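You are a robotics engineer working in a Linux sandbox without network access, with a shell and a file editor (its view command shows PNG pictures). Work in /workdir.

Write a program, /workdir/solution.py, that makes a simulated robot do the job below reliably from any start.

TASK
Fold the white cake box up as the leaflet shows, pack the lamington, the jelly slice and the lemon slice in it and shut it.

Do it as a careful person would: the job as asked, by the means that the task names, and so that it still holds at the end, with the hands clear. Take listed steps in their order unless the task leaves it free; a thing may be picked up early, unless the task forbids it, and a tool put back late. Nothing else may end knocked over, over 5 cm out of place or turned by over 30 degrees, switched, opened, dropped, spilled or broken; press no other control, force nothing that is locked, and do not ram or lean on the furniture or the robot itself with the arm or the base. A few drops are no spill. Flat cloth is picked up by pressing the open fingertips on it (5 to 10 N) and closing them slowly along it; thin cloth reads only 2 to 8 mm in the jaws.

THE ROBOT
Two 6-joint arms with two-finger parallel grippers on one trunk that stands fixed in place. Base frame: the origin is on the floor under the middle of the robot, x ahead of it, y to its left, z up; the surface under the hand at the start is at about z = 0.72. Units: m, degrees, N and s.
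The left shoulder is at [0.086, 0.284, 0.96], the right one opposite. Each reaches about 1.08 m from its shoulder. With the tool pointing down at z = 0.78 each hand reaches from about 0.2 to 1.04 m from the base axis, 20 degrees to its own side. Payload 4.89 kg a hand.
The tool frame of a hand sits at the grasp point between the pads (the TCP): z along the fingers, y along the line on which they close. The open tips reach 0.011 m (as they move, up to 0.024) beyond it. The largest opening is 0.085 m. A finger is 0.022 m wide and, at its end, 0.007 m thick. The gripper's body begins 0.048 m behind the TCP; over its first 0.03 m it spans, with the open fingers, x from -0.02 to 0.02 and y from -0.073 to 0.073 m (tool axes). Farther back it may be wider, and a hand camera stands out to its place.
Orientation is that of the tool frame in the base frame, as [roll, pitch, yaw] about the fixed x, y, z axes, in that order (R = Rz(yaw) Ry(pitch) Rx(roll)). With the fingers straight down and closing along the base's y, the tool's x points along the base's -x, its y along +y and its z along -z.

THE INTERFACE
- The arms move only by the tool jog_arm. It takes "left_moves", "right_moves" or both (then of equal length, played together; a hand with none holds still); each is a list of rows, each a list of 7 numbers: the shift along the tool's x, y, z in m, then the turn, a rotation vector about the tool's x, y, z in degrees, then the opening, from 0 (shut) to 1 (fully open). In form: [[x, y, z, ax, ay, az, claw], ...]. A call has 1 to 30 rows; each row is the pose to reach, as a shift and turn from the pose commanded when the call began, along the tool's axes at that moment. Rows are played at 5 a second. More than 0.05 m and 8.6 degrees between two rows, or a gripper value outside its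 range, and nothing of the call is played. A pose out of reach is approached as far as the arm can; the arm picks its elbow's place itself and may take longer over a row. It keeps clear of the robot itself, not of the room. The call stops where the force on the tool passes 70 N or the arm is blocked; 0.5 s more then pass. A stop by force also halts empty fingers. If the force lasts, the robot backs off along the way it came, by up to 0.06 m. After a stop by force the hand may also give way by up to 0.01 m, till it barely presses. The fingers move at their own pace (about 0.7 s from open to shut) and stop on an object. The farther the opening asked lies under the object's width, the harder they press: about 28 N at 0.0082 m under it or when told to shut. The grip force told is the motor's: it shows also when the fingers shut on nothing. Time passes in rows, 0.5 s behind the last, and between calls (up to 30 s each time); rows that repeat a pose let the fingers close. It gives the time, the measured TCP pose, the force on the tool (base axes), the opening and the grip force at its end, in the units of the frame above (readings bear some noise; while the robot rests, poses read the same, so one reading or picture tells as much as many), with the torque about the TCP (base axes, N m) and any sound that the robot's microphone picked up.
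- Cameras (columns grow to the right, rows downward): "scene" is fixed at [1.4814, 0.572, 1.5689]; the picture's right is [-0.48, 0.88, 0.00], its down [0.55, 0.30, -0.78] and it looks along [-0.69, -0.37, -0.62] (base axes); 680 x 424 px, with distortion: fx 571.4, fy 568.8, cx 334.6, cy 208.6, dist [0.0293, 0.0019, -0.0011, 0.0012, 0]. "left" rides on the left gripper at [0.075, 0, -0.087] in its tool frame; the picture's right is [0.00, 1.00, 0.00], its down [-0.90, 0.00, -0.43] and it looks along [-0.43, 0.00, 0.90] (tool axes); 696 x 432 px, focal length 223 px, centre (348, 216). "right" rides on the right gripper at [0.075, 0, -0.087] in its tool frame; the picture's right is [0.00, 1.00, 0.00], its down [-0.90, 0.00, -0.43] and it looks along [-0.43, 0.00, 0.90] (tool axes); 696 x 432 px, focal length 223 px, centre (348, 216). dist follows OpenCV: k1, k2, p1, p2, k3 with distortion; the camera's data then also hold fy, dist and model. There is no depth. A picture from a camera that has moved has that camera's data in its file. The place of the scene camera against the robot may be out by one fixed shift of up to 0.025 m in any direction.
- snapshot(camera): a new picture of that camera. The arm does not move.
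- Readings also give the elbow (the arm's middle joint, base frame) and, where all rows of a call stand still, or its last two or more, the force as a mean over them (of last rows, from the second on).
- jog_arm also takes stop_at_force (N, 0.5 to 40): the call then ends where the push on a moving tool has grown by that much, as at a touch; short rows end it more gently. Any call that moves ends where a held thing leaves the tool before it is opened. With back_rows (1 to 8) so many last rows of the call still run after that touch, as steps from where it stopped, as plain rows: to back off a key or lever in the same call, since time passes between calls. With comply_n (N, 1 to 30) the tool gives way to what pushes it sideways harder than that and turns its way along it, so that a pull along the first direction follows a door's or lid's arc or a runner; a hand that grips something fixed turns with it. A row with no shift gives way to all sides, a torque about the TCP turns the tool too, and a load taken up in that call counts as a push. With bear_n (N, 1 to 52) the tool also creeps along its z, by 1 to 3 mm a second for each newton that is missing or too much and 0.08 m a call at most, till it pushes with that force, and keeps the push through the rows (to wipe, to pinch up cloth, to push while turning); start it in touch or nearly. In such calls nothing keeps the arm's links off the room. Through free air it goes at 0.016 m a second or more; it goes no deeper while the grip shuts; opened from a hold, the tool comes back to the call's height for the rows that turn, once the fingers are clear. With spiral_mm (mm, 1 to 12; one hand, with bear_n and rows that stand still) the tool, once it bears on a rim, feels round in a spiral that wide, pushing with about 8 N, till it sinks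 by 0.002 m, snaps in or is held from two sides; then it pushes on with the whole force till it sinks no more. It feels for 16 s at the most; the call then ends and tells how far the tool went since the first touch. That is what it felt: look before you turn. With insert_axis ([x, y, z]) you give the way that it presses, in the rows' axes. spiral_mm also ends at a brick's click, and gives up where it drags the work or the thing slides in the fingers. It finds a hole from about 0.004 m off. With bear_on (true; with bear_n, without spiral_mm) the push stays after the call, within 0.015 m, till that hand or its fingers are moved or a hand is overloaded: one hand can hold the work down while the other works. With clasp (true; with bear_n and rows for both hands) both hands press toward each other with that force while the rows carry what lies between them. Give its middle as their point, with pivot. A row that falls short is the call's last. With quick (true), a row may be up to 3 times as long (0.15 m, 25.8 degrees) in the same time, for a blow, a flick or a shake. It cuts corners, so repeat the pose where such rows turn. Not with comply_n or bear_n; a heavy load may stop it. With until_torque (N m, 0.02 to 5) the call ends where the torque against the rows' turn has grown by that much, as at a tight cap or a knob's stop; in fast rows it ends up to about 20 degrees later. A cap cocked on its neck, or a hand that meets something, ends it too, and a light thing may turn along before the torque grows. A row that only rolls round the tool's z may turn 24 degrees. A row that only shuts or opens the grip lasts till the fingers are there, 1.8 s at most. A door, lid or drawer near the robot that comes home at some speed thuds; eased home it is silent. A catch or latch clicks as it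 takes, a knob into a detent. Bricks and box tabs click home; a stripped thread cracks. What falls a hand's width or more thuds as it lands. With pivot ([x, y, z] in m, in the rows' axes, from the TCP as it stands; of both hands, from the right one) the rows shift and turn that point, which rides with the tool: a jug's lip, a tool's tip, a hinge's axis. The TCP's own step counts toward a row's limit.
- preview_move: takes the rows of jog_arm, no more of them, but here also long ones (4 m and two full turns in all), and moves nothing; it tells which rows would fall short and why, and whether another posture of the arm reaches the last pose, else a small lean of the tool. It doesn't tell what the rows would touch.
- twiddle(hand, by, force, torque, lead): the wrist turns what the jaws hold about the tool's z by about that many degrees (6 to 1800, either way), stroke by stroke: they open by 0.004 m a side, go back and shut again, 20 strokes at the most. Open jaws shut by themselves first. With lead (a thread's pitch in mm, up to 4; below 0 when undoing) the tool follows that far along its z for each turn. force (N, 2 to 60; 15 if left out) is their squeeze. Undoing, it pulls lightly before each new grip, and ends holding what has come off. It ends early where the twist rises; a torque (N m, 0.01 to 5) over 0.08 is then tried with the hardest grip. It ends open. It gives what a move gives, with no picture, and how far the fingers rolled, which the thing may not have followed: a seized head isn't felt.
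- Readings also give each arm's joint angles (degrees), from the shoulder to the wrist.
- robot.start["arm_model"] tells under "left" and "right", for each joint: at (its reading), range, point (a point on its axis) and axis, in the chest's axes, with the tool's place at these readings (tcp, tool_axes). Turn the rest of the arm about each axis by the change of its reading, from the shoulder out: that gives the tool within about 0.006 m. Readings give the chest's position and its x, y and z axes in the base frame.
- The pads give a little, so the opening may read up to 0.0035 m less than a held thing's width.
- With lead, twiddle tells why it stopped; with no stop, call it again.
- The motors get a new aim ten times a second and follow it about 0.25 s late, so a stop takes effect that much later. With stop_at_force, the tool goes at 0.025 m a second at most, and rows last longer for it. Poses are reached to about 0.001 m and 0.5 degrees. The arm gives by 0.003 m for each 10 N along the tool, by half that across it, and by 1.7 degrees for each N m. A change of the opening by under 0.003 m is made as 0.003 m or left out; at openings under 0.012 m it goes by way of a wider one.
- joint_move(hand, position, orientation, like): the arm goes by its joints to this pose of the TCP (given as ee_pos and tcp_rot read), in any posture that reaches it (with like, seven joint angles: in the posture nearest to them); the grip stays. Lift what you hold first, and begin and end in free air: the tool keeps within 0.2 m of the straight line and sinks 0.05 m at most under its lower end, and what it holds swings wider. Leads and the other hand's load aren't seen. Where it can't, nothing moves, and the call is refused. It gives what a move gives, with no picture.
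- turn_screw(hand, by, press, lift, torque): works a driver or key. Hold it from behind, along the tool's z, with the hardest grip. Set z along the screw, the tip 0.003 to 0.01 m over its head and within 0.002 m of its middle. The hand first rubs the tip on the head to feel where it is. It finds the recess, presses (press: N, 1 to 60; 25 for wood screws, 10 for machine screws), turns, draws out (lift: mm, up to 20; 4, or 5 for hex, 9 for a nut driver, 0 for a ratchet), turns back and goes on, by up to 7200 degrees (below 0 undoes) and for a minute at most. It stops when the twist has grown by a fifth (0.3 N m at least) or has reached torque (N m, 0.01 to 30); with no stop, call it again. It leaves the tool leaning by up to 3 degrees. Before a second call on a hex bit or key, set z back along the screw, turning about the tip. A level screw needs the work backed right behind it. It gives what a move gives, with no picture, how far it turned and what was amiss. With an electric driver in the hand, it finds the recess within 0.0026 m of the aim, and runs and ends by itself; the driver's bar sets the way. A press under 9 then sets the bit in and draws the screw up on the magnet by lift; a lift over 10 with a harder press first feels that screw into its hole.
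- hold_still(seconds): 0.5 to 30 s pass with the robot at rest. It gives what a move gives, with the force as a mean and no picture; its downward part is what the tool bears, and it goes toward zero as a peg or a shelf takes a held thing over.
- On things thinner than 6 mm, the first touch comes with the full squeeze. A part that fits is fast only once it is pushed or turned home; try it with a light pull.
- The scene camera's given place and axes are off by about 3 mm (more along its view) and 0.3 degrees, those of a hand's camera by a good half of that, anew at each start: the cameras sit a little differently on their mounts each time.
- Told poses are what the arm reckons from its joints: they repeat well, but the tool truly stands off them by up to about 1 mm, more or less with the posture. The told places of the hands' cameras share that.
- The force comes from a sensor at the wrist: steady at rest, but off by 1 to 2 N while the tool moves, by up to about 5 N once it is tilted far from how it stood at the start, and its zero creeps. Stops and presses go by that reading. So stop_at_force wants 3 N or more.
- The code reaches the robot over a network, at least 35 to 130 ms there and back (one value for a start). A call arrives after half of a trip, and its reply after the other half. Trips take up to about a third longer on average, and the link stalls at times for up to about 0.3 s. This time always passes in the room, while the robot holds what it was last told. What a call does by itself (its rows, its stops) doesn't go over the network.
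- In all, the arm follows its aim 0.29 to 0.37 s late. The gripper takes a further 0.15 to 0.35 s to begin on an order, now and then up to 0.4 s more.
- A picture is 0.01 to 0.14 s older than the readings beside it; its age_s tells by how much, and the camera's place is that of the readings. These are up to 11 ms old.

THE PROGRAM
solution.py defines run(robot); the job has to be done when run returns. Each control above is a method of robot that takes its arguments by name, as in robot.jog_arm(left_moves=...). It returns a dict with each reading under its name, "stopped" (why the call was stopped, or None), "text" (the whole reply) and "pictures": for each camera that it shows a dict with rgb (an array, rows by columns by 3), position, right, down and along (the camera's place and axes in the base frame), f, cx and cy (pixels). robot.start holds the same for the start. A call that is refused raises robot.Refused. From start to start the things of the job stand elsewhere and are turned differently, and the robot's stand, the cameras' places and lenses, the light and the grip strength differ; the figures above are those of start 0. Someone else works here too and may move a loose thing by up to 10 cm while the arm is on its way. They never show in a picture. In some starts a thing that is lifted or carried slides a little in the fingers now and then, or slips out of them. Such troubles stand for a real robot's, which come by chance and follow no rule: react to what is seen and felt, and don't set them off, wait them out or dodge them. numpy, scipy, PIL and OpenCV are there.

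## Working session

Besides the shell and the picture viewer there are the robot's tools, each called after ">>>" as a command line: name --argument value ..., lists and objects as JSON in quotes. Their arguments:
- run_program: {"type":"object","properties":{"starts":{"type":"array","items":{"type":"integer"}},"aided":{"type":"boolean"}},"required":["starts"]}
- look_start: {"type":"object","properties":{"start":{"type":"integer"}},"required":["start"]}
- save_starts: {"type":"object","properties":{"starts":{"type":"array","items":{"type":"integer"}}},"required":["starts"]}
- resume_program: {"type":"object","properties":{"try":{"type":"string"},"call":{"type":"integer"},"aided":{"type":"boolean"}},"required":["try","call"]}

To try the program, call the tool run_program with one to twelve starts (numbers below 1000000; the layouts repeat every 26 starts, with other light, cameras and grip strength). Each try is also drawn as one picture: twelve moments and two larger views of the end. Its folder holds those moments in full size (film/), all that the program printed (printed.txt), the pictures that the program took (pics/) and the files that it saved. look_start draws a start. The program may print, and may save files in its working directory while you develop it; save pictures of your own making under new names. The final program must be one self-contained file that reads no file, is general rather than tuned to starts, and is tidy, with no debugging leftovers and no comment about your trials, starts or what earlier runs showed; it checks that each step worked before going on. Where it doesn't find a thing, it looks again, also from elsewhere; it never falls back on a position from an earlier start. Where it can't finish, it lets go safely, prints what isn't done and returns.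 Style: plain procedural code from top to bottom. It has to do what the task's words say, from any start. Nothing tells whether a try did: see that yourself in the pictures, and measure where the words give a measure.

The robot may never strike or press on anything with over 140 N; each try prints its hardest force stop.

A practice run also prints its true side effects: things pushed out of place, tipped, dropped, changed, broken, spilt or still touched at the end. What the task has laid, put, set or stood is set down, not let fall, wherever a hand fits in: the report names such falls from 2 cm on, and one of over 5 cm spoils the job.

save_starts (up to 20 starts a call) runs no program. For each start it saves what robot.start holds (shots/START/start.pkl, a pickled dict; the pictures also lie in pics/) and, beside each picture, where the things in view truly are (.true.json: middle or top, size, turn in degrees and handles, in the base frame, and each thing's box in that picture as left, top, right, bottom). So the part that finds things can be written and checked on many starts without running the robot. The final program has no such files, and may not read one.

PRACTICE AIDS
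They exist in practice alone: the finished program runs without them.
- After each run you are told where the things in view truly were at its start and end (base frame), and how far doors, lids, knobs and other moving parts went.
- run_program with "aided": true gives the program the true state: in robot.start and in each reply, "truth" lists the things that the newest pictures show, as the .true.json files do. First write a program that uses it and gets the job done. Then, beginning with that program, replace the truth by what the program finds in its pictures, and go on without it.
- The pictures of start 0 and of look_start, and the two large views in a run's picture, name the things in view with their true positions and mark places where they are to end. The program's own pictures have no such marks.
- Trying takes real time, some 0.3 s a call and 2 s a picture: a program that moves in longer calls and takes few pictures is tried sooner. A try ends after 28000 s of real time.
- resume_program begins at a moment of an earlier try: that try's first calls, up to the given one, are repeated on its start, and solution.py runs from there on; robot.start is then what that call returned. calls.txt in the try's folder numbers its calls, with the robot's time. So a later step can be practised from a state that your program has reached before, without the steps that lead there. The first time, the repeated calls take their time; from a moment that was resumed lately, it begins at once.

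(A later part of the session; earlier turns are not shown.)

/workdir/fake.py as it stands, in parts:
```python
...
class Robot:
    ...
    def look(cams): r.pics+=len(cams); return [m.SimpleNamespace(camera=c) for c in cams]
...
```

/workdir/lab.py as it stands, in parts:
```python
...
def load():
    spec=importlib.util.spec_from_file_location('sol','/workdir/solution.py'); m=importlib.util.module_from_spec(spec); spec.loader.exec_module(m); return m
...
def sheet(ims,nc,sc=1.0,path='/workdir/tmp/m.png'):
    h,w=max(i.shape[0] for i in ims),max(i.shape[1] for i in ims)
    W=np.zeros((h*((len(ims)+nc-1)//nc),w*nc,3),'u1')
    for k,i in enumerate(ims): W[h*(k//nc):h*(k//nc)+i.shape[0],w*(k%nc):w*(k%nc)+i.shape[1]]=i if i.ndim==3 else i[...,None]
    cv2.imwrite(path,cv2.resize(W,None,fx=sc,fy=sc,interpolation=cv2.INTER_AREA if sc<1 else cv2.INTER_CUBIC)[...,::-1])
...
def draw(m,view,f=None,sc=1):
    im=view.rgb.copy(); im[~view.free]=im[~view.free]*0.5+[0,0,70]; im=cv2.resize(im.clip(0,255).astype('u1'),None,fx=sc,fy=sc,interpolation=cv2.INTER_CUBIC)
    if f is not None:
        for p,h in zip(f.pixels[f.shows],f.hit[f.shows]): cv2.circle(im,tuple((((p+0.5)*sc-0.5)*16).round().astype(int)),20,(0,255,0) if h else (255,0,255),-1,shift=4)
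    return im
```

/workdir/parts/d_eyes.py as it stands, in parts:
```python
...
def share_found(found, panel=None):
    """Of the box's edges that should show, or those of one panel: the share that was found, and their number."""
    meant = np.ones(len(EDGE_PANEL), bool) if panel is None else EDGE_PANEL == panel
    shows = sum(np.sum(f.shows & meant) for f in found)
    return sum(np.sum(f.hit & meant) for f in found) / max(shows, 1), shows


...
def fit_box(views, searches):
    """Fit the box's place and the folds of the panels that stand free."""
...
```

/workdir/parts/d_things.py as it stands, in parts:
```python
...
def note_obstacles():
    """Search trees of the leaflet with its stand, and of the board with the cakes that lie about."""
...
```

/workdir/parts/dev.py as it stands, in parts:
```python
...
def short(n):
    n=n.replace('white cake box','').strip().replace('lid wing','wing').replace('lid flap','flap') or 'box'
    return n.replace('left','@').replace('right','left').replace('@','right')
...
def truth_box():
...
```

```bash
cd /workdir && cat parts/d_view.py parts/dev.py parts/dev_truth.py fake.py lab.py mk.sh
```

```text
# ---------------------------------------------------------------- looking

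# Poses (x, y, yaw, lean_x) of the left hand high over the table, which the right one mirrors; a second round if need be.
SURVEYS = ([(450, 260, 180, 0), (620, 260, 90, 0), (620, 260, 270, 0), (760, 230, 180, -15)],
           [(450, 200, 90, 0), (560, 380, 225, 0), (700, 170, 135, -10), (760, 330, 90, -15)])


def look(cameras):
    """New views from these cameras, with the leaflet masked out, since it is as white as the box."""
    views = [make_view(camera, S.robot.snapshot(camera=camera)["pictures"][camera]) for camera in cameras]
    for view in views:
        pixels = project(view, S.obstacles["leaflet"].data) if S.obstacles else np.zeros((0, 2))
        pixels = pixels[np.abs(pixels).max(1, initial=0) < 3000].astype(np.int32)
        if len(pixels):
            view.free &= cv2.fillConvexPoly(np.zeros(view.free.shape, np.uint8), cv2.convexHull(pixels), 1) == 0
            view.white *= view.free
    return views


def viewpoint(hand, target, yaw):
    """A pose with this yaw from which the hand sees the target from close by, with the other hand parked; or None."""
    toward = heading(bearing(S.arm[hand].base - target))
    aside = arm_spheres(other(hand), parked(other(hand)))
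    for lean, back in itertools.product((0, 12, 24, 36, 48), (0, 60)):
        pose = np.array([0, 0, 0, yaw, *(lean * toward[:2]), 0.0])
        pose[:3] = target + back * toward - tool_axes(pose) @ [35, 0, 160]
        arm = arm_spheres(hand, raised(pose, S.over))
        if min(room_clearance(arm)[0], mutual_clearance(arm, aside)[0]) > 20:
            return raised(pose, S.over)
    return None


def go_round(target, hands, turns):
    """Bring these hands in turn to places round the target, and name the hand each time that it is there."""
    for hand in hands:
        for turn in turns:
            pose = viewpoint(hand, target, 180 + turn)
            if pose is not None:
                travel({hand: pose, other(hand): parked(other(hand))})
                yield hand


def nearer_first(point):
    return HANDS if point[1] > 0 else HANDS[::-1]


def survey():
    """Find the blank, the table's edges, the leaflet, the board and the cakes."""
    glide([{hand: raised([*S.pose[hand][:6], 0], 340) for hand in HANDS}])
    for poses in SURVEYS * 2:
        views = []
        for x, y, yaw, lean in poses:
            glide([{hand: [x, side * y, S.table + 340, side * yaw, lean, 0, 0] for hand, side in zip(HANDS, (1, -1))}])
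            views += look(HANDS)
        glide([{hand: parked(hand) for hand in HANDS}])
        views += look(["scene"])
        S.box = search_blank(views)
        share, count = share_found(calibrate(views))
        if share < 0.7 or count < 200:
            continue
        S.corners = find_table(views)
        S.leaflet, edges = search_leaflet(views)
        board, plain = search_block("board", views, 0, (750, 0), 450)
        cakes = {name: search_block(name, views, BOARD_TOP, board, 220) for name in CAKES}
        note("survey", share, count, edges, plain, [round(score, 2) for _, score in cakes.values()], S.box, S.leaflet, S.corners.T.tolist())
        if edges > 100 and min(plain, *(score for _, score in cakes.values())) > 0.6:
            S.blocks = {"board": (board, 0), **{name: (place, BOARD_TOP) for name, (place, _) in cakes.items()}}
            note_obstacles()
            return
    raise Failed("the blank, the leaflet and the cakes were not all found")


def calibrate_close():
    """Learn how the hand cameras sit from close views of the blank, leaving out those from before it was moved."""
    views = []
    for hand in go_round(to_base((-40, 0, 0)), HANDS, (-90, 0, 90)):
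        before, view = S.box, look([hand])
        if not place_box(view):
            continue
        views = (views if apart(before, S.box) < 10 else []) + view
    if {view.camera for view in views} < set(HANDS) or len(views) < 4:
        return False
    travel({hand: parked(hand) for hand in HANDS})
    return share_found(calibrate(views + look(["scene"])))[0] > 0.75


def place_box(views, panel=None):
    """Update the box's place and folds from these views, if they show it plainly, and this panel too."""
    box, folds = S.box, dict(S.folds)
    for reach in (0, 130):
        if reach:
            place, _ = best_place(box_probes(views, 10), place_grid(box, (reach, reach, 32), (8, 8, 4)))
            S.box, _ = best_place(box_probes(views, 4), place_grid(place, (10, 10, 4), (2, 2, 1)))
        found = fit_box(views, (10, 6, 3))
        if panel and panel not in S.fixed:
            S.folds[panel] = max(range(0, 125, 4), key=lambda fold: support(views, {panel: fold}))
            found = fit_box(views, (6, 3, 3))
        (share, count), (own_share, own_count) = share_found(found), share_found(found, panel)
        report(views, panel, reach, share, count, own_share, own_count)
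        if share > 0.68 and count >= 25 and (panel is None or own_share > 0.55 and own_count >= 5):
            set_folds({})
            return True
        S.box, S.folds = box, dict(folds)
    return False


def see_box(cameras, panel=None):
    return place_box(look(cameras), panel)


def find_box(panel=None, hand=None):
    """See the box, and this panel of it, from where the hand is or else from other places."""
    if hand and see_box([hand], panel):
        return
    target = to_base(on_panel(panel or "floor", PANELS[panel or "floor"][3], S.folds).mean(0))
    for hand in go_round(target, nearer_first(target), (0, 90, -90)):
        if see_box([hand], panel) or see_box([hand, "scene"], panel):
            return
    raise Failed(f"the box's {panel or 'place'} could not be made out")


def in_box(place):
    return np.abs(to_box([*place[:2], 0])[:2]).max() < HALF_Y - 15


def see_cake(name, cameras, reach=130):
    """Update a cake's place from new views, if they show it plainly."""
    views = look(cameras)
    old, base = S.blocks[name]
    place, score = search_block(name, views, base, old, reach)
    on_board = np.all(np.abs(to_box([*place[:2], 0], S.blocks["board"][0])[:2]) < np.divide(BLOCKS["board"][:2], 2))
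    base = CARD if in_box(place) else BOARD_TOP if on_board else 0
    place, score = search_block(name, views, base, place, 20)
    report_cake(views, name, place, base, score)
    if score < 0.75:
        return False
    S.blocks[name] = np.array([*place[:2], old[2] + (place[2] - old[2] + 90) % 180 - 90]), base
    note_obstacles()
    return True


def find_cake(name):
    """Look for a cake round its last place, then over the board and the box."""
    for place in (S.blocks[name][0], S.blocks["board"][0], S.box):
        for hand in go_round(to_base((0, 0, 0), place), nearer_first(place)[:1], (0, 90, -90)):
            if see_cake(name, [hand, "scene"], 400):
                return
    raise Failed(f"the {name} was not found")


# ---------------------------------------------------------------- dev only
import pickle, time
np.set_printoptions(precision=1, suppress=True, linewidth=200)
def note(*a):
    print(f"{S.last['time_s']:.0f}", *[round(x,1) if isinstance(x,float) else x for x in a])
def short(n):
    n=n.replace('white cake box','').strip().replace('lid wing','wing').replace('lid flap','flap') or 'box'
    return n.replace('left','@').replace('right','left').replace('@','right')
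def trace(r=None):
    r=r or S.last
    for t in r.get('truth',[]): S.T[short(t['name'])]=dict(t,time=r.get('time_s'))
    S.fresh={short(t['name']) for t in r.get('truth',[])}
    extra=[l[:160] for l in r['text'].split('\n') if not l.startswith(('left_','right_','chest','time_s','left joints','right joints','truth','stops so far')) and 'as much as was asked' not in l]
    if extra and 'left_ee_pos' in r: print('   >>',extra)
def truth_folds():
    ab=lambda k:''.join(w[0] for w in k.split()).upper() if ' ' in k else k
    b=truth_box(); d=to_box([b[0],b[1],0])
    return f"box({d[0]:.1f},{d[1]:.1f},{b[2]-S.box[2]:.1f}){'' if 'box' in S.fresh else '?'} "+' '.join(f"{ab(k)}={v['now']:.0f}{'' if k in S.fresh else '?'}" for k,v in sorted(S.T.items()) if 'now' in v and abs(v['now'])>1.5 and ab(k) not in getattr(S,'mute',()))
def snap(c,name=None):
    r=S.robot.snapshot(camera=c); trace(r)
    if name: pickle.dump(r,open(name+'.pkl','wb'))
    return r['pictures'][c]
def truth_box():
    b=S.T['box']; c=1000*np.array(b['centre'][:2]); yaw=b['yaw']-90
    P,Q=[[0,0]],[c]
    for n in PANELS:
        if n in S.fresh and n in S.T and PANELS[n][0]=='floor':
            P.append(PANELS[n][1]); Q.append(1000*np.array(S.T[n]['pivot'][:2]))
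    P,Q=np.array(P,float),np.array(Q)
    f=lambda v:np.r_[(P@turn_about(UP,v[2])[:2,:2].T+v[:2]-Q).ravel(),(v[2]-yaw)*1.0]
    return optimize.least_squares(f,[*c,yaw]).x
def truth_leaflet():
    t=S.T.get('cake box leaflet')
    S.obstacles={}
    if not t: return
    n=heading(t['yaw']-90); u=np.cross(UP,n); c=1000*np.array([*t['centre'][:2],0.72])
    S.obstacles['leaflet']=cKDTree([c+u*a+n*(96-134*s)+UP*265*s for a in np.linspace(-210,210,29) for s in np.linspace(0,1,21)])
    if 'lamington' in S.T and 'lemon slice' in S.T:
        a,b=(1000*np.array(S.T[k]['centre']) for k in ('lamington','lemon slice')); c=(a+b)/2; c[2]=720; u=heading(bearing(a-b)); v=np.cross(UP,u)
        S.obstacles['board']=cKDTree([c+u*i+v*j+UP*10 for i in np.linspace(-120,120,25) for j in np.linspace(-50,50,11)]+[c+u*i+v*j+UP*36 for i in np.linspace(-95,95,20) for j in np.linspace(-35,35,8)])
def keep(tag,cams):
    """dev: save pictures with everything needed offline"""
    S.kept=getattr(S,'kept',0)+1
    rec=dict(tag=tag,last={k:v for k,v in S.last.items() if k not in('pictures','truth')},pose={h:S.pose[h].copy() for h in HANDS},folds=dict(S.folds),box=np.array(getattr(S,'box',[0,0,0])),pics={},truth={})
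    for c in cams:
        r=S.robot.snapshot(camera=c); trace(r); p=dict(r['pictures'][c]); p['rgb']=cv2.imencode('.png',p['rgb'])[1]; rec['pics'][c]=p; rec['truth'][c]=r.get('truth',[])
    pickle.dump(rec,open(f'keep{S.kept:03d}.pkl','wb'))
class Spy:
    """dev: keeps the truth of every reply"""
    def __init__(s,r): s.r=r; s.start=r.start; s.Refused=r.Refused
    def __getattr__(s,k): return getattr(s.r,k)
    def snapshot(s,camera):
        r=s.r.snapshot(camera=camera); trace(r); p=dict(r['pictures'][camera]); p['rgb']=cv2.imencode('.png',p['rgb'])[1]
        S.kept=getattr(S,'kept',0)+1
        pickle.dump(dict(tag='look',time=S.last['time_s'],pics={camera:p},truth={camera:r.get('truth',[])},T=dict(S.T),state=state()),open(f'keep{S.kept:03d}.pkl','wb'))
        return r
def state(): return pickle.loads(pickle.dumps({k:v for k,v in vars(S).items() if k not in('robot','last','T','fresh','obstacles')}))
def ab(k): return ''.join(w[0] for w in k.split()).upper() if ' ' in k else k
def report(views,panel,reach,share,count,own_share,own_count):
    s=f"  see#{S.kept} {''.join(v.camera[0] for v in views)} {panel or ''} {'SEARCH' if reach else ''} {share:.2f}/{count}"+(f" own {own_share:.2f}/{own_count} = {S.folds.get(panel,0):.0f}" if panel else '')
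    if 'box' in S.T:
        b=truth_box(); d=to_box([b[0],b[1],0]); s+=f" err({d[0]:.1f},{d[1]:.1f},{wrap(b[2]-S.box[2]):.1f}){'' if 'box' in S.fresh else '?'} "
        s+=' '.join(f"{ab(k)}={S.folds.get(k,0):.0f}/{v['now']:.0f}" for k,v in sorted(S.T.items()) if 'now' in v and k in S.fresh and (k==panel or abs(v['now']-S.folds.get(k,0))>3))
    note(s)
def report_cake(views,name,place,base,score):
    s=f"  see#{S.kept} {name} {place} base {base} score {score:.2f}"
    if name in S.T: t=S.T[name]; s+=f" err {np.r_[1000*np.array(t['centre'][:2])-place[:2],(t['yaw']-place[2]+90)%180-90]} z {t['foot_top_z']} tilt {t['tilt']}{'' if name in S.fresh else '?'}"
    note(s)
_begin=begin
def begin(robot):
    S.T={}; S.fresh=set(); _begin(Spy(robot)); trace(robot.start)
_truth_folds=truth_folds
def truth_folds(): return _truth_folds() if 'box' in S.T else ''
# dry run of solution.py against a perfect kinematic robot (no contacts, no vision)
import pickle,json,sys,time,io,contextlib,numpy as np,lab,world
from scipy.spatial.transform import Rotation as R
from multiprocessing import Pool
class Robot:
    Refused=Exception
    def __init__(s,n):
        s.start=pickle.load(open(f'shots/{n}/start.pkl','rb')); s.r=dict(s.start); s.r['text']='time_s'; s.calls=0; s.pics=0
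    def jog_arm(s,**k):
        s.calls+=1; s.r['stopped']=None
        for h in ('left','right'):
            if h+'_moves' in k:
                rows=np.array(k[h+'_moves']); assert len(rows)<=30
                d=np.diff(np.vstack([np.zeros(7),rows]),axis=0); assert np.linalg.norm(d[:,:3],axis=1).max()<0.05,d
                q=R.from_rotvec(np.vstack([np.zeros(3),rows[:,3:6]]),degrees=True); assert np.degrees((q[:-1].inv()*q[1:]).magnitude()).max()<8.6
                A=R.from_euler('xyz',s.r[h+'_tcp_rot'],degrees=True); row=rows[-1].copy()
                if k.get('stop_at_force')==4 and row[6]==0: row[:3]*=0.5; s.r['stopped']='touch'
                s.r[h+'_ee_pos']=list(np.array(s.r[h+'_ee_pos'])+A.apply(row[:3])); s.r[h+'_tcp_rot']=list((A*R.from_rotvec(row[3:6],degrees=True)).as_euler('xyz',degrees=True)); s.r[h+'_width']=max(row[6]*0.085,0.0033); s.r[h+'_gripper_force']=3
        s.r['time_s']+=0.5+0.2*len(rows)
        return dict(s.r)
    def hold_still(s,seconds): s.r['time_s']+=seconds; return dict(s.r)
def one(n):
    m=lab.load(); S=m.S; r=Robot(n); t=time.time()
    m.lift_edge=lambda hand,name,width,skew,**k: m.glide([{hand:m.pad_poses(name,skew)(width+8,9)}])
    def survey():
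        pose=S.pose; world.load_world(m,n); S.pose=pose; m.glide([{h:m.parked(h)*[1,1,1,1,1,1,0] for h in m.HANDS}])
    def look(cams): r.pics+=len(cams); return [m.SimpleNamespace(camera=c) for c in cams]
    m.survey=survey; m.look=look; m.place_box=lambda *a:True; m.calibrate=lambda v:0; m.share_found=lambda f:(1,100); m.see_cake=lambda *a:True; m.rolled_home=lambda *a:True
    out=io.StringIO()
    with contextlib.redirect_stdout(out): m.run(r)
    open(f'tmp/fake{n}.txt','w').write(out.getvalue())
    keys=('better','dip','Stopped','layout',': ')
    return f"== {n} calls {r.calls} pics {r.pics} sim {r.r['time_s']:.0f} cpu {time.time()-t:.0f}\n"+'\n'.join('   '+l for l in out.getvalue().split('\n') if any(k in l for k in keys) and not ('dip' in l and float(l.split()[3])<5))
if __name__=='__main__':
    for l in Pool(2).imap(one,[int(a) for a in sys.argv[1:]] or world.LAYOUTS): print(l,flush=True)
# offline access to kept pictures
import pickle,glob,cv2,numpy as np,importlib.util
def load():
    spec=importlib.util.spec_from_file_location('sol','/workdir/solution.py'); m=importlib.util.module_from_spec(spec); spec.loader.exec_module(m); return m
def recs(run):
    out=[]
    for f in sorted(glob.glob(f'/workdir/runs/{run}/keep*.pkl')):
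        r=pickle.load(open(f,'rb'))
        for p in r['pics'].values(): p['rgb']=cv2.imdecode(p['rgb'],1)
        out.append(r)
    return out
def sheet(ims,nc,sc=1.0,path='/workdir/tmp/m.png'):
    h,w=max(i.shape[0] for i in ims),max(i.shape[1] for i in ims)
    W=np.zeros((h*((len(ims)+nc-1)//nc),w*nc,3),'u1')
    for k,i in enumerate(ims): W[h*(k//nc):h*(k//nc)+i.shape[0],w*(k%nc):w*(k%nc)+i.shape[1]]=i if i.ndim==3 else i[...,None]
    cv2.imwrite(path,cv2.resize(W,None,fx=sc,fy=sc,interpolation=cv2.INTER_AREA if sc<1 else cv2.INTER_CUBIC)[...,::-1])
STARTS=[0,1,3,4,7,8,9,11,13,15,21,22]
def setup(m,n):
    S=m.S; m.read_arm_model(pickle.load(open(f'/workdir/shots/{n%26}/start.pkl','rb')))
    S.table=720.0; S.folds={}; S.obstacles={}; S.mounts={c:np.zeros(6) for c in m.CAMERAS}; S.T={}; S.fresh=set()
def views(m,R,tags=None):
    out=[]
    for r in R:
        if tags is None or r['tag'] in tags:
            m.S.pose=r['pose']; out+=[m.make_view(c,p) for c,p in r['pics'].items()]
    return out
def truth(m,R):
    S=m.S; S.T={}
    for r in R:
        for T in r['truth'].values():
            for t in T: S.T[m.short(t['name'])]=t
    S.fresh=set(S.T); return m.truth_box()
def draw(m,view,f=None,sc=1):
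    im=view.rgb.copy(); im[~view.free]=im[~view.free]*0.5+[0,0,70]; im=cv2.resize(im.clip(0,255).astype('u1'),None,fx=sc,fy=sc,interpolation=cv2.INTER_CUBIC)
    if f is not None:
        for p,h in zip(f.pixels[f.shows],f.hit[f.shows]): cv2.circle(im,tuple((((p+0.5)*sc-0.5)*16).round().astype(int)),20,(0,255,0) if h else (255,0,255),-1,shift=4)
    return im
cd /workdir; cat parts/a_head.py parts/b_arm.py parts/c_box.py $(ls parts/d_*.py) parts/e_fold.py $(ls parts/f_*.py 2>/dev/null) parts/dev.py parts/dev_model.py parts/dev_truth.py exp.py > solution.py; python3 -m py_compile solution.py; date
```

>>> run_program --starts '[0]' --aided true

```text
start 0: the program ran to its end; ended at 402 s after 167 calls; force stops 0; side effects: none; picture: runs/036_start0/film.png
truly, at the start (base frame, m): white cake box middle [0.63, 0.129, 0.721], turned 111.0 degrees; lamington middle [0.946, 0.124, 0.743], turned 146.0 degrees; white cake box inside top [0.628, 0.129, 0.723], turned 111.0 degrees; jelly slice middle [0.9, 0.065, 0.742], turned 139.0 degrees; lemon slice middle [0.854, 0.006, 0.742], turned 144.0 degrees; cake box leaflet middle [0.645, -0.236, 0.853], turned -174.0 degrees; white cake box right front ear middle [0.697, 0.27, 0.721], turned to -0.0 degrees (shut 90.0, open 0.0); white cake box right side middle [0.592, 0.231, 0.721], turned to -0.0 degrees (shut 90.0, open 0.0); white cake box left back ear middle [0.563, -0.011, 0.721], turned to 0.0 degrees (shut 90.0, open 0.0); white cake box left lid wing middle [0.454, -0.041, 0.721], turned to 0.0 degrees (shut 90.0, open 0.0); white cake box right back ear middle [0.487, 0.191, 0.721], turned to 0.0 degrees (shut 90.0, open 0.0); white cake box left side middle [0.668, 0.028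, 0.721], turned to -0.0 degrees (shut 90.0, open 0.0); white cake box lid middle [0.423, 0.051, 0.721], turned to 0.0 degrees (shut 90.0, open 0.0); white cake box front wall middle [0.736, 0.169, 0.721], turned to -0.0 degrees (shut 90.0, open 0.0); white cake box back wall middle [0.524, 0.089, 0.721], turned to -0.0 degrees (shut 90.0, open 0.0); white cake box wall top middle [0.764, 0.18, 0.721], turned to -0.0 degrees (shut 90.0, open 0.0)
truly, at the end (base frame, m): white cake box middle [0.632, 0.129, 0.722], turned 111.0 degrees; lamington middle [0.946, 0.124, 0.743], turned 146.0 degrees; white cake box inside top [0.63, 0.128, 0.723], turned 111.0 degrees; jelly slice middle [0.9, 0.065, 0.742], turned 139.0 degrees; lemon slice middle [0.854, 0.006, 0.742], turned 144.0 degrees; white cake box right side middle [0.601, 0.207, 0.748], turned to 84.3 degrees (shut 90.0, open 0.0); white cake box left side middle [0.662, 0.05, 0.748], turned to 83.8 degrees (shut 90.0, open 0.0); white cake box right front ear middle [0.704, 0.253, 0.747], turned to -10.1 degrees (shut 90.0, open 0.0); white cake box left front ear middle [0.769, 0.087, 0.747], turned to -8.6 degrees (shut 90.0, open 0.0); white cake box front wall middle [0.738, 0.17, 0.722], turned to 0.0 degrees (shut 90.0, open 0.0); white cake box wall top middle [0.765, 0.181, 0.722], turned to -0.0 degrees (shut 90.0, open 0.0); white cake box inner wall middle [0.793, 0.191, 0.722], turned to -0.0 degrees (shut 90.0, open 0.0); white cake box right back ear middle [0.495, 0.171, 0.747], turned to -10.1 degrees (shut 90.0, open 0.0); white cake box left back ear middle [0.559, 0.005, 0.747], turned to -8.6 degrees (shut 90.0, open 0.0); white cake box back wall middle [0.526, 0.088, 0.722], turned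 to -0.0 degrees (shut 90.0, open 0.0); small serving board middle [0.9, 0.065, 0.725], turned 142.0 degrees
truly, parts that move: white cake box right front ear turns from 90 (shut) to 0 (open) degrees: -0 at the start, -24.9 to -0 on the way, -10.1 at the end; white cake box right side turns from 90 (shut) to 0 (open) degrees: -0 at the start, -0 to 145.3 on the way, 84.3 at the end; white cake box left back ear turns from 90 (shut) to 0 (open) degrees: 0 at the start, -22.5 to 0 on the way, -8.6 at the end; white cake box left lid wing turns from 90 (shut) to 0 (open) degrees: 0 at the start, 0 to 0 on the way, 0 at the end; white cake box right back ear turns from 90 (shut) to 0 (open) degrees: 0 at the start, -24.9 to 0 on the way, -10.1 at the end; white cake box left side turns from 90 (shut) to 0 (open) degrees: -0 at the start, -0 to 144.4 on the way, 83.8 at the end; white cake box lid turns from 90 (shut) to 0 (open) degrees: 0 at the start, 0 to 0 on the way, -0 at the end; white cake box front wall turns from 90 (shut) to 0 (open) degrees: -0 at the start, -0 to -0 on the way, 0 at the end
9
366   see#74 ls left front ear  0.60/263 own 0.00/0 = 84 err(-0.3,0.1,0.1) LBE=0/-10 LFE=84/-10 LS=121/84 RFE=0/-9
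366   see#74 ls left front ear SEARCH 0.60/263 own 0.00/0 = 84 err(-0.3,0.1,0.1) LBE=0/-10 LFE=84/-10 LS=120/84 RFE=0/-9
375   see#75 l left front ear  0.70/185 own 0.40/5 = 76 err(-1.1,3.2,0.4) LBE=0/-10 LFE=76/-10 LS=120/84 RBE=0/-9 RFE=0/-9
375   see#75 l left front ear SEARCH 0.70/185 own 0.40/5 = 76 err(-1.1,3.2,0.4) LBE=0/-10 LFE=76/-10 LS=120/84 RBE=0/-9 RFE=0/-9
375   see#77 ls left front ear  0.68/333 own 0.00/0 = 100 err(-0.9,1.2,-0.0) LBE=0/-10 LFE=100/-10 LS=121/84 RBE=0/-9 RFE=0/-9
375   see#77 ls left front ear SEARCH 0.68/333 own 0.00/0 = 100 err(-0.9,1.2,-0.0) LBE=0/-10 LFE=100/-10 LS=121/84 RBE=0/-9 RFE=0/-9
382   see#78 r left front ear  0.57/110 own 0.00/0 = 48 err(0.9,-7.3,2.5) LBE=0/-10 LFE=48/-10 LS=118/84 RBE=0/-9 RFE=0/-9 RS=76/84
382   see#78 r left front ear SEARCH 0.59/110 own 0.00/0 = 48 err(0.9,-7.3,2.5) LBE=0/-10 LFE=48/-10 LS=118/84 RBE=0/-9 RFE=0/-9 RS=76/84
382   see#80 rs left front ear  0.70/251 own 0.00/0 = 52 err(0.3,-1.2,0.4) LBE=0/-10 LFE=52/-10 LS=120/84 RBE=0/-9 RFE=0/-9
382   see#80 rs left front ear SEARCH 0.70/251 own 0.00/0 = 52 err(0.3,-1.2,0.4) LBE=0/-10 LFE=52/-10 LS=120/84 RBE=0/-9 RFE=0/-9
389   see#81 r left front ear  0.45/103 own 0.00/0 = 48 err(-2.0,0.6,-0.1) LBE=0/-10 LFE=48/-10 LS=121/84 RBE=0/-9 RFE=0/-9
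389   see#81 r left front ear SEARCH 0.33/125 own 0.25/16 = 3 err(-2.0,-21.1,-0.2) LBE=0/-10 LFE=3/-10 LS=123/84 RBE=0/-9 RFE=0/-9
389   see#83 rs left front ear  0.59/263 own 0.00/1 = 52 err(-1.8,0.5,-0.1) LBE=0/-10 LFE=52/-10 LS=123/84 RBE=0/-9 RFE=0/-9
389   see#83 rs left front ear SEARCH 0.59/263 own 0.00/1 = 52 err(-1.8,0.5,-0.1) LBE=0/-10 LFE=52/-10 LS=123/84 RBE=0/-9 RFE=0/-9
397   see#84 r left front ear  0.60/201 own 0.33/6 = 104 err(-0.1,-5.1,-0.8) LBE=0/-10 LFE=104/-10 LS=120/84 RBE=0/-9 RFE=0/-9
397   see#84 r left front ear SEARCH 0.60/201 own 0.33/6 = 100 err(-0.1,-5.1,-0.8) LBE=0/-10 LFE=100/-10 LS=120/84 RBE=0/-9 RFE=0/-9
397   see#86 rs left front ear  0.68/367 own 0.40/5 = 104 err(0.2,-1.6,-0.1) LBE=0/-10 LFE=104/-10 LS=121/84 RBE=0/-9 RFE=0/-9
397   see#86 rs left front ear SEARCH 0.68/367 own 0.40/5 = 104 err(0.2,-1.6,-0.1) LBE=0/-10 LFE=104/-10 LS=121/84 RBE=0/-9 RFE=0/-9
Stopped: the box's left front ear could not be made out. Not done: left front ear, right front ear, left back ear, right back ear, inner wall, left wing, right wing, flap, back wall, cakes, lid.
```

```bash
cd /workdir && head -90 runs/036_start0/printed.txt | cut -c1-220
```

```text
44 survey 1.0 1009 228 1.0 [np.float64(0.98), np.float64(1.0), np.float64(0.99)] [630.3 128.9  20.6] [ 646.5 -235.4   95.5] [[180.0, 1350.0], [-340.0, 440.0]]
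63   see#19 l   0.99/130 err(-0.3,0.9,0.1) 
67   see#20 l   1.00/89 err(0.2,0.7,0.2) 
71   see#21 l   1.00/142 err(0.2,1.1,0.1) 
76   see#22 r   1.00/129 err(0.2,-0.7,0.2) 
80   see#23 r   1.00/89 err(0.7,-0.3,-0.0) 
84   see#24 r   1.00/141 err(-0.1,-0.5,0.2) 
84 travel dip 1.8 3
88 left side choice 19 left (90, 20) hold [  9. -54.  30.] 315.0 [ 29. -13.]
95   see#27 lr   0.91/205 err(-1.1,-0.2,0.2) 
103   see#28 l   1.00/74 err(0.0,-0.2,0.2) 
109   edge 0.6 -5.4 [  0.3 132.5   0.7] [ 2.9 12.  -0.3]
110   edge 0.6 -6.6 [  0.  131.7   0.6] [ 2.4 13.8 -0.6]
114   lifted True [1.4 9.9 1.9] box(0.7,-1.1,0.3) LS=38
129   pushed [-0.9  5.3  8.3] box(1.4,-1.2,0.6) LBE=-25 LFE=-25 LS=145
135   see#29 l left side  1.00/65 own 0.00/0 = 80 err(-0.7,0.3,0.1) LBE=0/-10 LFE=0/-10 LS=80/84
135   see#29 l left side SEARCH 1.00/65 own 0.00/0 = 80 err(-0.6,0.2,0.1) LBE=0/-10 LFE=0/-10 LS=80/84
144   see#30 l left side  0.81/156 own 0.51/45 = 116 err(-0.7,0.7,0.1) LBE=0/-10 LFE=0/-10 LS=116/84
144   see#30 l left side SEARCH 0.81/156 own 0.51/45 = 116 err(-0.7,0.7,0.1) LBE=0/-10 LFE=0/-10 LS=116/84
144   see#32 ls left side  0.81/354 own 0.57/69 = 119 err(-0.2,0.3,-0.1) LBE=0/-10 LFE=0/-10 LS=119/84
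144 better place right side [631.3 128.8  21. ] 0 of 12 421 None
144 right side choice -3 right (-90, 20) hold [13. 30. 30.] 180.0 [30. 11.]
181   see#34 lr   0.68/193 err(-0.2,1.5,0.2) LBE=0/-10 LFE=0/-10 LS=120/84
181   see#34 lr  SEARCH 0.64/207 err(-0.3,1.5,0.2) LBE=0/-10 LFE=0/-10 LS=120/84
181 travel dip 1.8 3
187   see#35 l   0.51/122 err(-0.6,0.2,-0.1) LBE=0/-10 LFE=0/-10 LS=119/84
187   see#35 l  SEARCH 0.20/123 err(10.2,-12.7,-6.3) LBE=0/-10 LFE=0/-10 LS=123/84
187   see#37 ls   0.71/323 err(-0.4,0.2,-0.1) LBE=0/-10 LFE=0/-10 LS=119/84
187 better place right side [631.4 129.   21. ] 0 of 12 421 None
187 right side choice -3 right (-90, 20) hold [-13.  30.  30.] 360.0 [-30. -11.]
187 travel dip 1.7 3
226   see#39 lr   0.71/187 err(0.6,1.7,-0.1) LBE=0/-10 LFE=0/-10 LS=120/84
234   see#40 r   0.86/64 err(0.4,1.8,0.1) LBE=0/-10 LFE=0/-10 LS=120/84
239   edge 0.8 -5.4 [  -0.3 -132.2    0.8] [-1.7 -8.   1.6]
241   edge 0.8 -8.0 [  -0.3 -131.7    0.8] [ -1.  -12.7   0. ]
244   lifted True [-1.  -9.5  1.4] box(0.8,1.6,0.2) LBE=-10 LFE=-10 LS=84 RS=38
259   pushed [-2.  -4.3  9.9] box(1.0,1.6,0.1) LBE=-10 LFE=-10 LS=84 RBE=-22 RFE=-22 RS=144
265   see#41 r right side  0.40/43 own 0.00/0 = 80 err(0.7,0.7,-0.1) LBE=0/-10 LFE=0/-10 LS=121/84 RBE=0/-9 RFE=0/-9 RS=80/84
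265   see#41 r right side SEARCH 0.31/58 own 0.00/0 = 68 err(-137.0,-40.1,-3.5) LBE=0/-10 LFE=0/-10 LS=123/84 RBE=0/-9 RFE=0/-9 RS=68/84
265 travel dip 4.3 3
274   see#42 l right side  0.63/75 own 1.00/23 = 84 err(-0.8,0.9,0.1) LBE=0/-10 LFE=0/-10 LS=120/84 RBE=0/-9 RFE=0/-9 RS=84/84
274   see#42 l right side SEARCH 0.63/75 own 1.00/23 = 84 err(-0.8,0.9,0.1) LBE=0/-10 LFE=0/-10 LS=120/84 RBE=0/-9 RFE=0/-9 RS=84/84
274   see#44 ls right side  0.77/282 own 1.00/47 = 83 err(-0.4,-0.3,0.2) LBE=0/-10 LFE=0/-10 LS=120/84 RBE=0/-9 RFE=0/-9 RS=83/84
274 left front ear choice 23 left (90, 12) hold [-45. -45.  29.] 270.0 [  4. -11.]
282   see#46 lr   0.65/275 err(-0.7,1.9,0.1) LBE=0/-10 LFE=0/-10 LS=120/84 RBE=0/-9 RFE=0/-9
282   see#46 lr  SEARCH 0.58/274 err(-0.8,2.1,0.2) LBE=0/-10 LFE=0/-10 LS=120/84 RBE=0/-9 RFE=0/-9
290   see#47 l   0.37/101 err(-0.4,0.6,0.0) LBE=0/-10 LFE=0/-10 LS=120/84 RBE=0/-9 RFE=0/-9
290   see#47 l  SEARCH 0.48/122 err(17.6,-17.1,-3.3) LBE=0/-10 LFE=0/-10 LS=125/84 RBE=0/-9 RFE=0/-9 RS=70/84
290   see#49 ls   0.63/290 err(-0.2,-0.1,0.1) LBE=0/-10 LFE=0/-10 LS=120/84 RBE=0/-9 RFE=0/-9
290   see#49 ls  SEARCH 0.64/291 err(-0.4,-0.0,0.1) LBE=0/-10 LFE=0/-10 LS=120/84 RBE=0/-9 RFE=0/-9
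294   see#50 l   0.87/93 err(0.4,0.5,0.1) LBE=0/-10 LFE=0/-10 LS=120/84 RBE=0/-9 RFE=0/-9
294 left front ear choice 23 left (90, 12) hold [-45. -45.  29.] 270.0 [  4. -11.]
303   see#52 lr   0.65/280 err(-0.9,2.1,0.1) LBE=0/-10 LFE=0/-10 LS=120/84 RBE=0/-9 RFE=0/-9
303   see#52 lr  SEARCH 0.57/280 err(-1.0,2.2,0.2) LBE=0/-10 LFE=0/-10 LS=120/84 RBE=0/-9 RFE=0/-9
310   see#53 l   0.37/101 err(0.8,1.3,-0.1) LBE=0/-10 LFE=0/-10 LS=121/84 RBE=0/-9 RFE=0/-9
310   see#53 l  SEARCH 0.28/123 err(20.5,-10.8,-7.4) LBE=0/-10 LFE=0/-10 LS=122/84 RBE=0/-9 RFE=0/-9
310   see#55 ls   0.58/312 err(-0.1,0.2,0.0) LBE=0/-10 LFE=0/-10 LS=122/84 RBE=0/-9 RFE=0/-9
310   see#55 ls  SEARCH 0.64/292 err(-0.3,0.1,0.1) LBE=0/-10 LFE=0/-10 LS=120/84 RBE=0/-9 RFE=0/-9
315   see#56 l   0.86/93 err(0.4,0.6,0.0) LBE=0/-10 LFE=0/-10 LS=120/84 RBE=0/-9 RFE=0/-9
315 left front ear choice 23 left (90, 12) hold [-45. -45.  29.] 270.0 [  4. -11.]
324   see#58 lr   0.66/282 err(-0.9,2.0,0.2) LBE=0/-10 LFE=0/-10 LS=120/84 RBE=0/-9 RFE=0/-9
324   see#58 lr  SEARCH 0.55/281 err(-1.0,2.3,0.3) LBE=0/-10 LFE=0/-10 LS=120/84 RBE=0/-9 RFE=0/-9
331   see#59 l   0.38/102 err(0.9,1.1,-0.1) LBE=0/-10 LFE=0/-10 LS=121/84 RBE=0/-9 RFE=0/-9
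331   see#59 l  SEARCH 0.29/111 err(-77.0,-20.6,0.2) LBE=0/-10 LFE=0/-10 LS=121/84 RBE=0/-9 RFE=0/-9
331   see#61 ls   0.64/291 err(-0.1,0.1,0.0) LBE=0/-10 LFE=0/-10 LS=120/84 RBE=0/-9 RFE=0/-9
331   see#61 ls  SEARCH 0.64/291 err(-0.1,0.0,0.0) LBE=0/-10 LFE=0/-10 LS=120/84 RBE=0/-9 RFE=0/-9
336   see#62 l   0.86/93 err(0.3,0.5,0.0) LBE=0/-10 LFE=0/-10 LS=120/84 RBE=0/-9 RFE=0/-9
336 left front ear choice 23 left (90, 12) hold [-45. -45.  29.] 450.0 [  4. -11.]
344   see#64 lr   0.49/291 err(0.1,2.1,0.7) LBE=0/-10 LFE=0/-10 LS=121/84 RBE=0/-9 RFE=0/-9
344   see#64 lr  SEARCH 0.49/291 err(0.0,2.1,0.7) LBE=0/-10 LFE=0/-10 LS=121/84 RBE=0/-9 RFE=0/-9
351   see#65 l   0.36/101 err(0.8,0.7,-0.0) LBE=0/-10 LFE=0/-10 LS=121/84 RBE=0/-9 RFE=0/-9
351   see#65 l  SEARCH 0.26/126 err(10.0,-9.7,-7.8) LBE=0/-10 LFE=0/-10 LS=125/84 RBE=0/-9 RFE=0/-9
351   see#67 ls   0.64/291 err(-0.2,-0.0,0.0) LBE=0/-10 LFE=0/-10 LS=120/84 RBE=0/-9 RFE=0/-9
351   see#67 ls  SEARCH 0.63/291 err(-0.3,-0.2,0.1) LBE=0/-10 LFE=0/-10 LS=120/84 RBE=0/-9 RFE=0/-9
356   see#68 l   0.87/93 err(0.2,0.5,0.0) LBE=0/-10 LFE=0/-10 LS=120/84 RBE=0/-9 RFE=0/-9
left front ear: the box could not be held down
360   see#69 l left front ear  0.79/112 own 0.40/5 = 100 err(-0.2,-2.9,1.1) LBE=0/-10 LFE=100/-10 LS=120/84 RFE=0/-9 RS=80/84
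360   see#69 l left front ear SEARCH 0.79/112 own 0.40/5 = 100 err(-0.2,-2.9,1.1) LBE=0/-10 LFE=100/-10 LS=120/84 RFE=0/-9 RS=80/84
360   see#71 ls left front ear  0.76/237 own 0.40/5 = 100 err(-0.1,-2.6,1.0) LBE=0/-10 LFE=100/-10 LS=120/84 RFE=0/-9 RS=80/84
360   see#71 ls left front ear SEARCH 0.76/237 own 0.40/5 = 100 err(-0.1,-2.6,1.0) LBE=0/-10 LFE=100/-10 LS=120/84 RFE=0/-9 RS=80/84
366   see#72 l left front ear  0.41/136 own 0.00/0 = 84 err(-0.2,0.1,0.1) LBE=0/-10 LFE=84/-10 LS=121/84 RFE=0/-9
366   see#72 l left front ear SEARCH 0.51/117 own 0.00/0 = 84 err(-0.2,-16.0,0.0) LBE=0/-10 LFE=84/-10 LS=121/84 RFE=0/-9
366   see#74 ls left front ear  0.60/263 own 0.00/0 = 84 err(-0.3,0.1,0.1) LBE=0/-10 LFE=84/-10 LS=121/84 RFE=0/-9
366   see#74 ls left front ear SEARCH 0.60/263 own 0.00/0 = 84 err(-0.3,0.1,0.1) LBE=0/-10 LFE=84/-10 LS=120/84 RFE=0/-9
375   see#75 l left front ear  0.70/185 own 0.40/5 = 76 err(-1.1,3.2,0.4) LBE=0/-10 LFE=76/-10 LS=120/84 RBE=0/-9 RFE=0/-9
375   see#75 l left front ear SEARCH 0.70/185 own 0.40/5 = 76 err(-1.1,3.2,0.4) LBE=0/-10 LFE=76/-10 LS=120/84 RBE=0/-9 RFE=0/-9
375   see#77 ls left front ear  0.68/333 own 0.00/0 = 100 err(-0.9,1.2,-0.0) LBE=0/-10 LFE=100/-10 LS=121/84 RBE=0/-9 RFE=0/-9
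375   see#77 ls left front ear SEARCH 0.68/333 own 0.00/0 = 100 err(-0.9,1.2,-0.0) LBE=0/-10 LFE=100/-10 LS=121/84 RBE=0/-9 RFE=0/-9
382   see#78 r left front ear  0.57/110 own 0.00/0 = 48 err(0.9,-7.3,2.5) LBE=0/-10 LFE=48/-10 LS=118/84 RBE=0/-9 RFE=0/-9 RS=76/84
382   see#78 r left front ear SEARCH 0.59/110 own 0.00/0 = 48 err(0.9,-7.3,2.5) LBE=0/-10 LFE=48/-10 LS=118/84 RBE=0/-9 RFE=0/-9 RS=76/84
```

```bash
cd /workdir && cat >> lab.py <<'EOF'
def rec(run,k):
    r=pickle.load(open(f'/workdir/runs/{run}/keep{k:03d}.pkl','rb'))
    for p in r['pics'].values(): p['rgb']=cv2.imdecode(p['rgb'],1)
    return r
def restore(m,run,*ks):
    """state as at picture ks[0]; views of pictures ks"""
    S=m.S; R=[rec(run,k) for k in ks]; vars(S).update(R[0]['state']); S.T=R[-1]['T']; S.last={'time_s':R[0]['time']}; S.kept=ks[-1]
    S.fresh={m.short(t['name']) for r in R for T in r['truth'].values() for t in T}; S.obstacles={}
    if hasattr(S,'blocks'): m.note_obstacles()
    pics={c:p for r in R for c,p in r['pics'].items()}
    class Rb:
        def snapshot(s,camera): return {'pictures':pics}
    S.robot=Rb()
    return m.look(list(pics))
def true_state(m):
    S=m.S; S.box=m.truth_box(); S.folds={k:v['now'] for k,v in S.T.items() if 'now' in v and k in m.PANELS}
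EOF
cat > tmp/v.py <<'EOF'
import sys; sys.path.insert(0,'/workdir'); import lab,numpy as np
m=lab.load(); S=m.S; run=sys.argv[1]; ims=[]
for k in sys.argv[2:]:
    V=lab.restore(m,run,int(k)); lab.true_state(m)
    if S.T: 
        f=m.fit_box(V,(3,))
        print(k,m.share_found(f),{n:m.share_found(f,n) for n in m.PANELS if S.folds.get(n,0)>20})
        ims.append(lab.draw(m,V[0],f[0]))
lab.sheet(ims,2)
EOF
OMP_NUM_THREADS=1 python3 tmp/v.py 036_start0 29 30 32 41 42 47
```

```text
29 (np.float64(1.0), np.int64(48)) {'left side': (np.float64(0.0), np.int64(0))}
30 (np.float64(1.0), np.int64(67)) {'left side': (np.float64(0.0), np.int64(0))}
32 (np.float64(1.0), np.int64(133)) {'left side': (np.float64(0.0), np.int64(0))}
41 (np.float64(0.6), np.int64(40)) {'left side': (np.float64(1.0), np.int64(15)), 'right side': (np.float64(0.0), np.int64(0))}
42 (np.float64(0.967741935483871), np.int64(93)) {'left side': (np.float64(1.0), np.int64(20)), 'right side': (np.float64(1.0), np.int64(25))}
47 (np.float64(0.9895833333333334), np.int64(96)) {'left side': (np.float64(1.0), np.int64(23)), 'right side': (np.float64(1.0), np.int64(19))}
```

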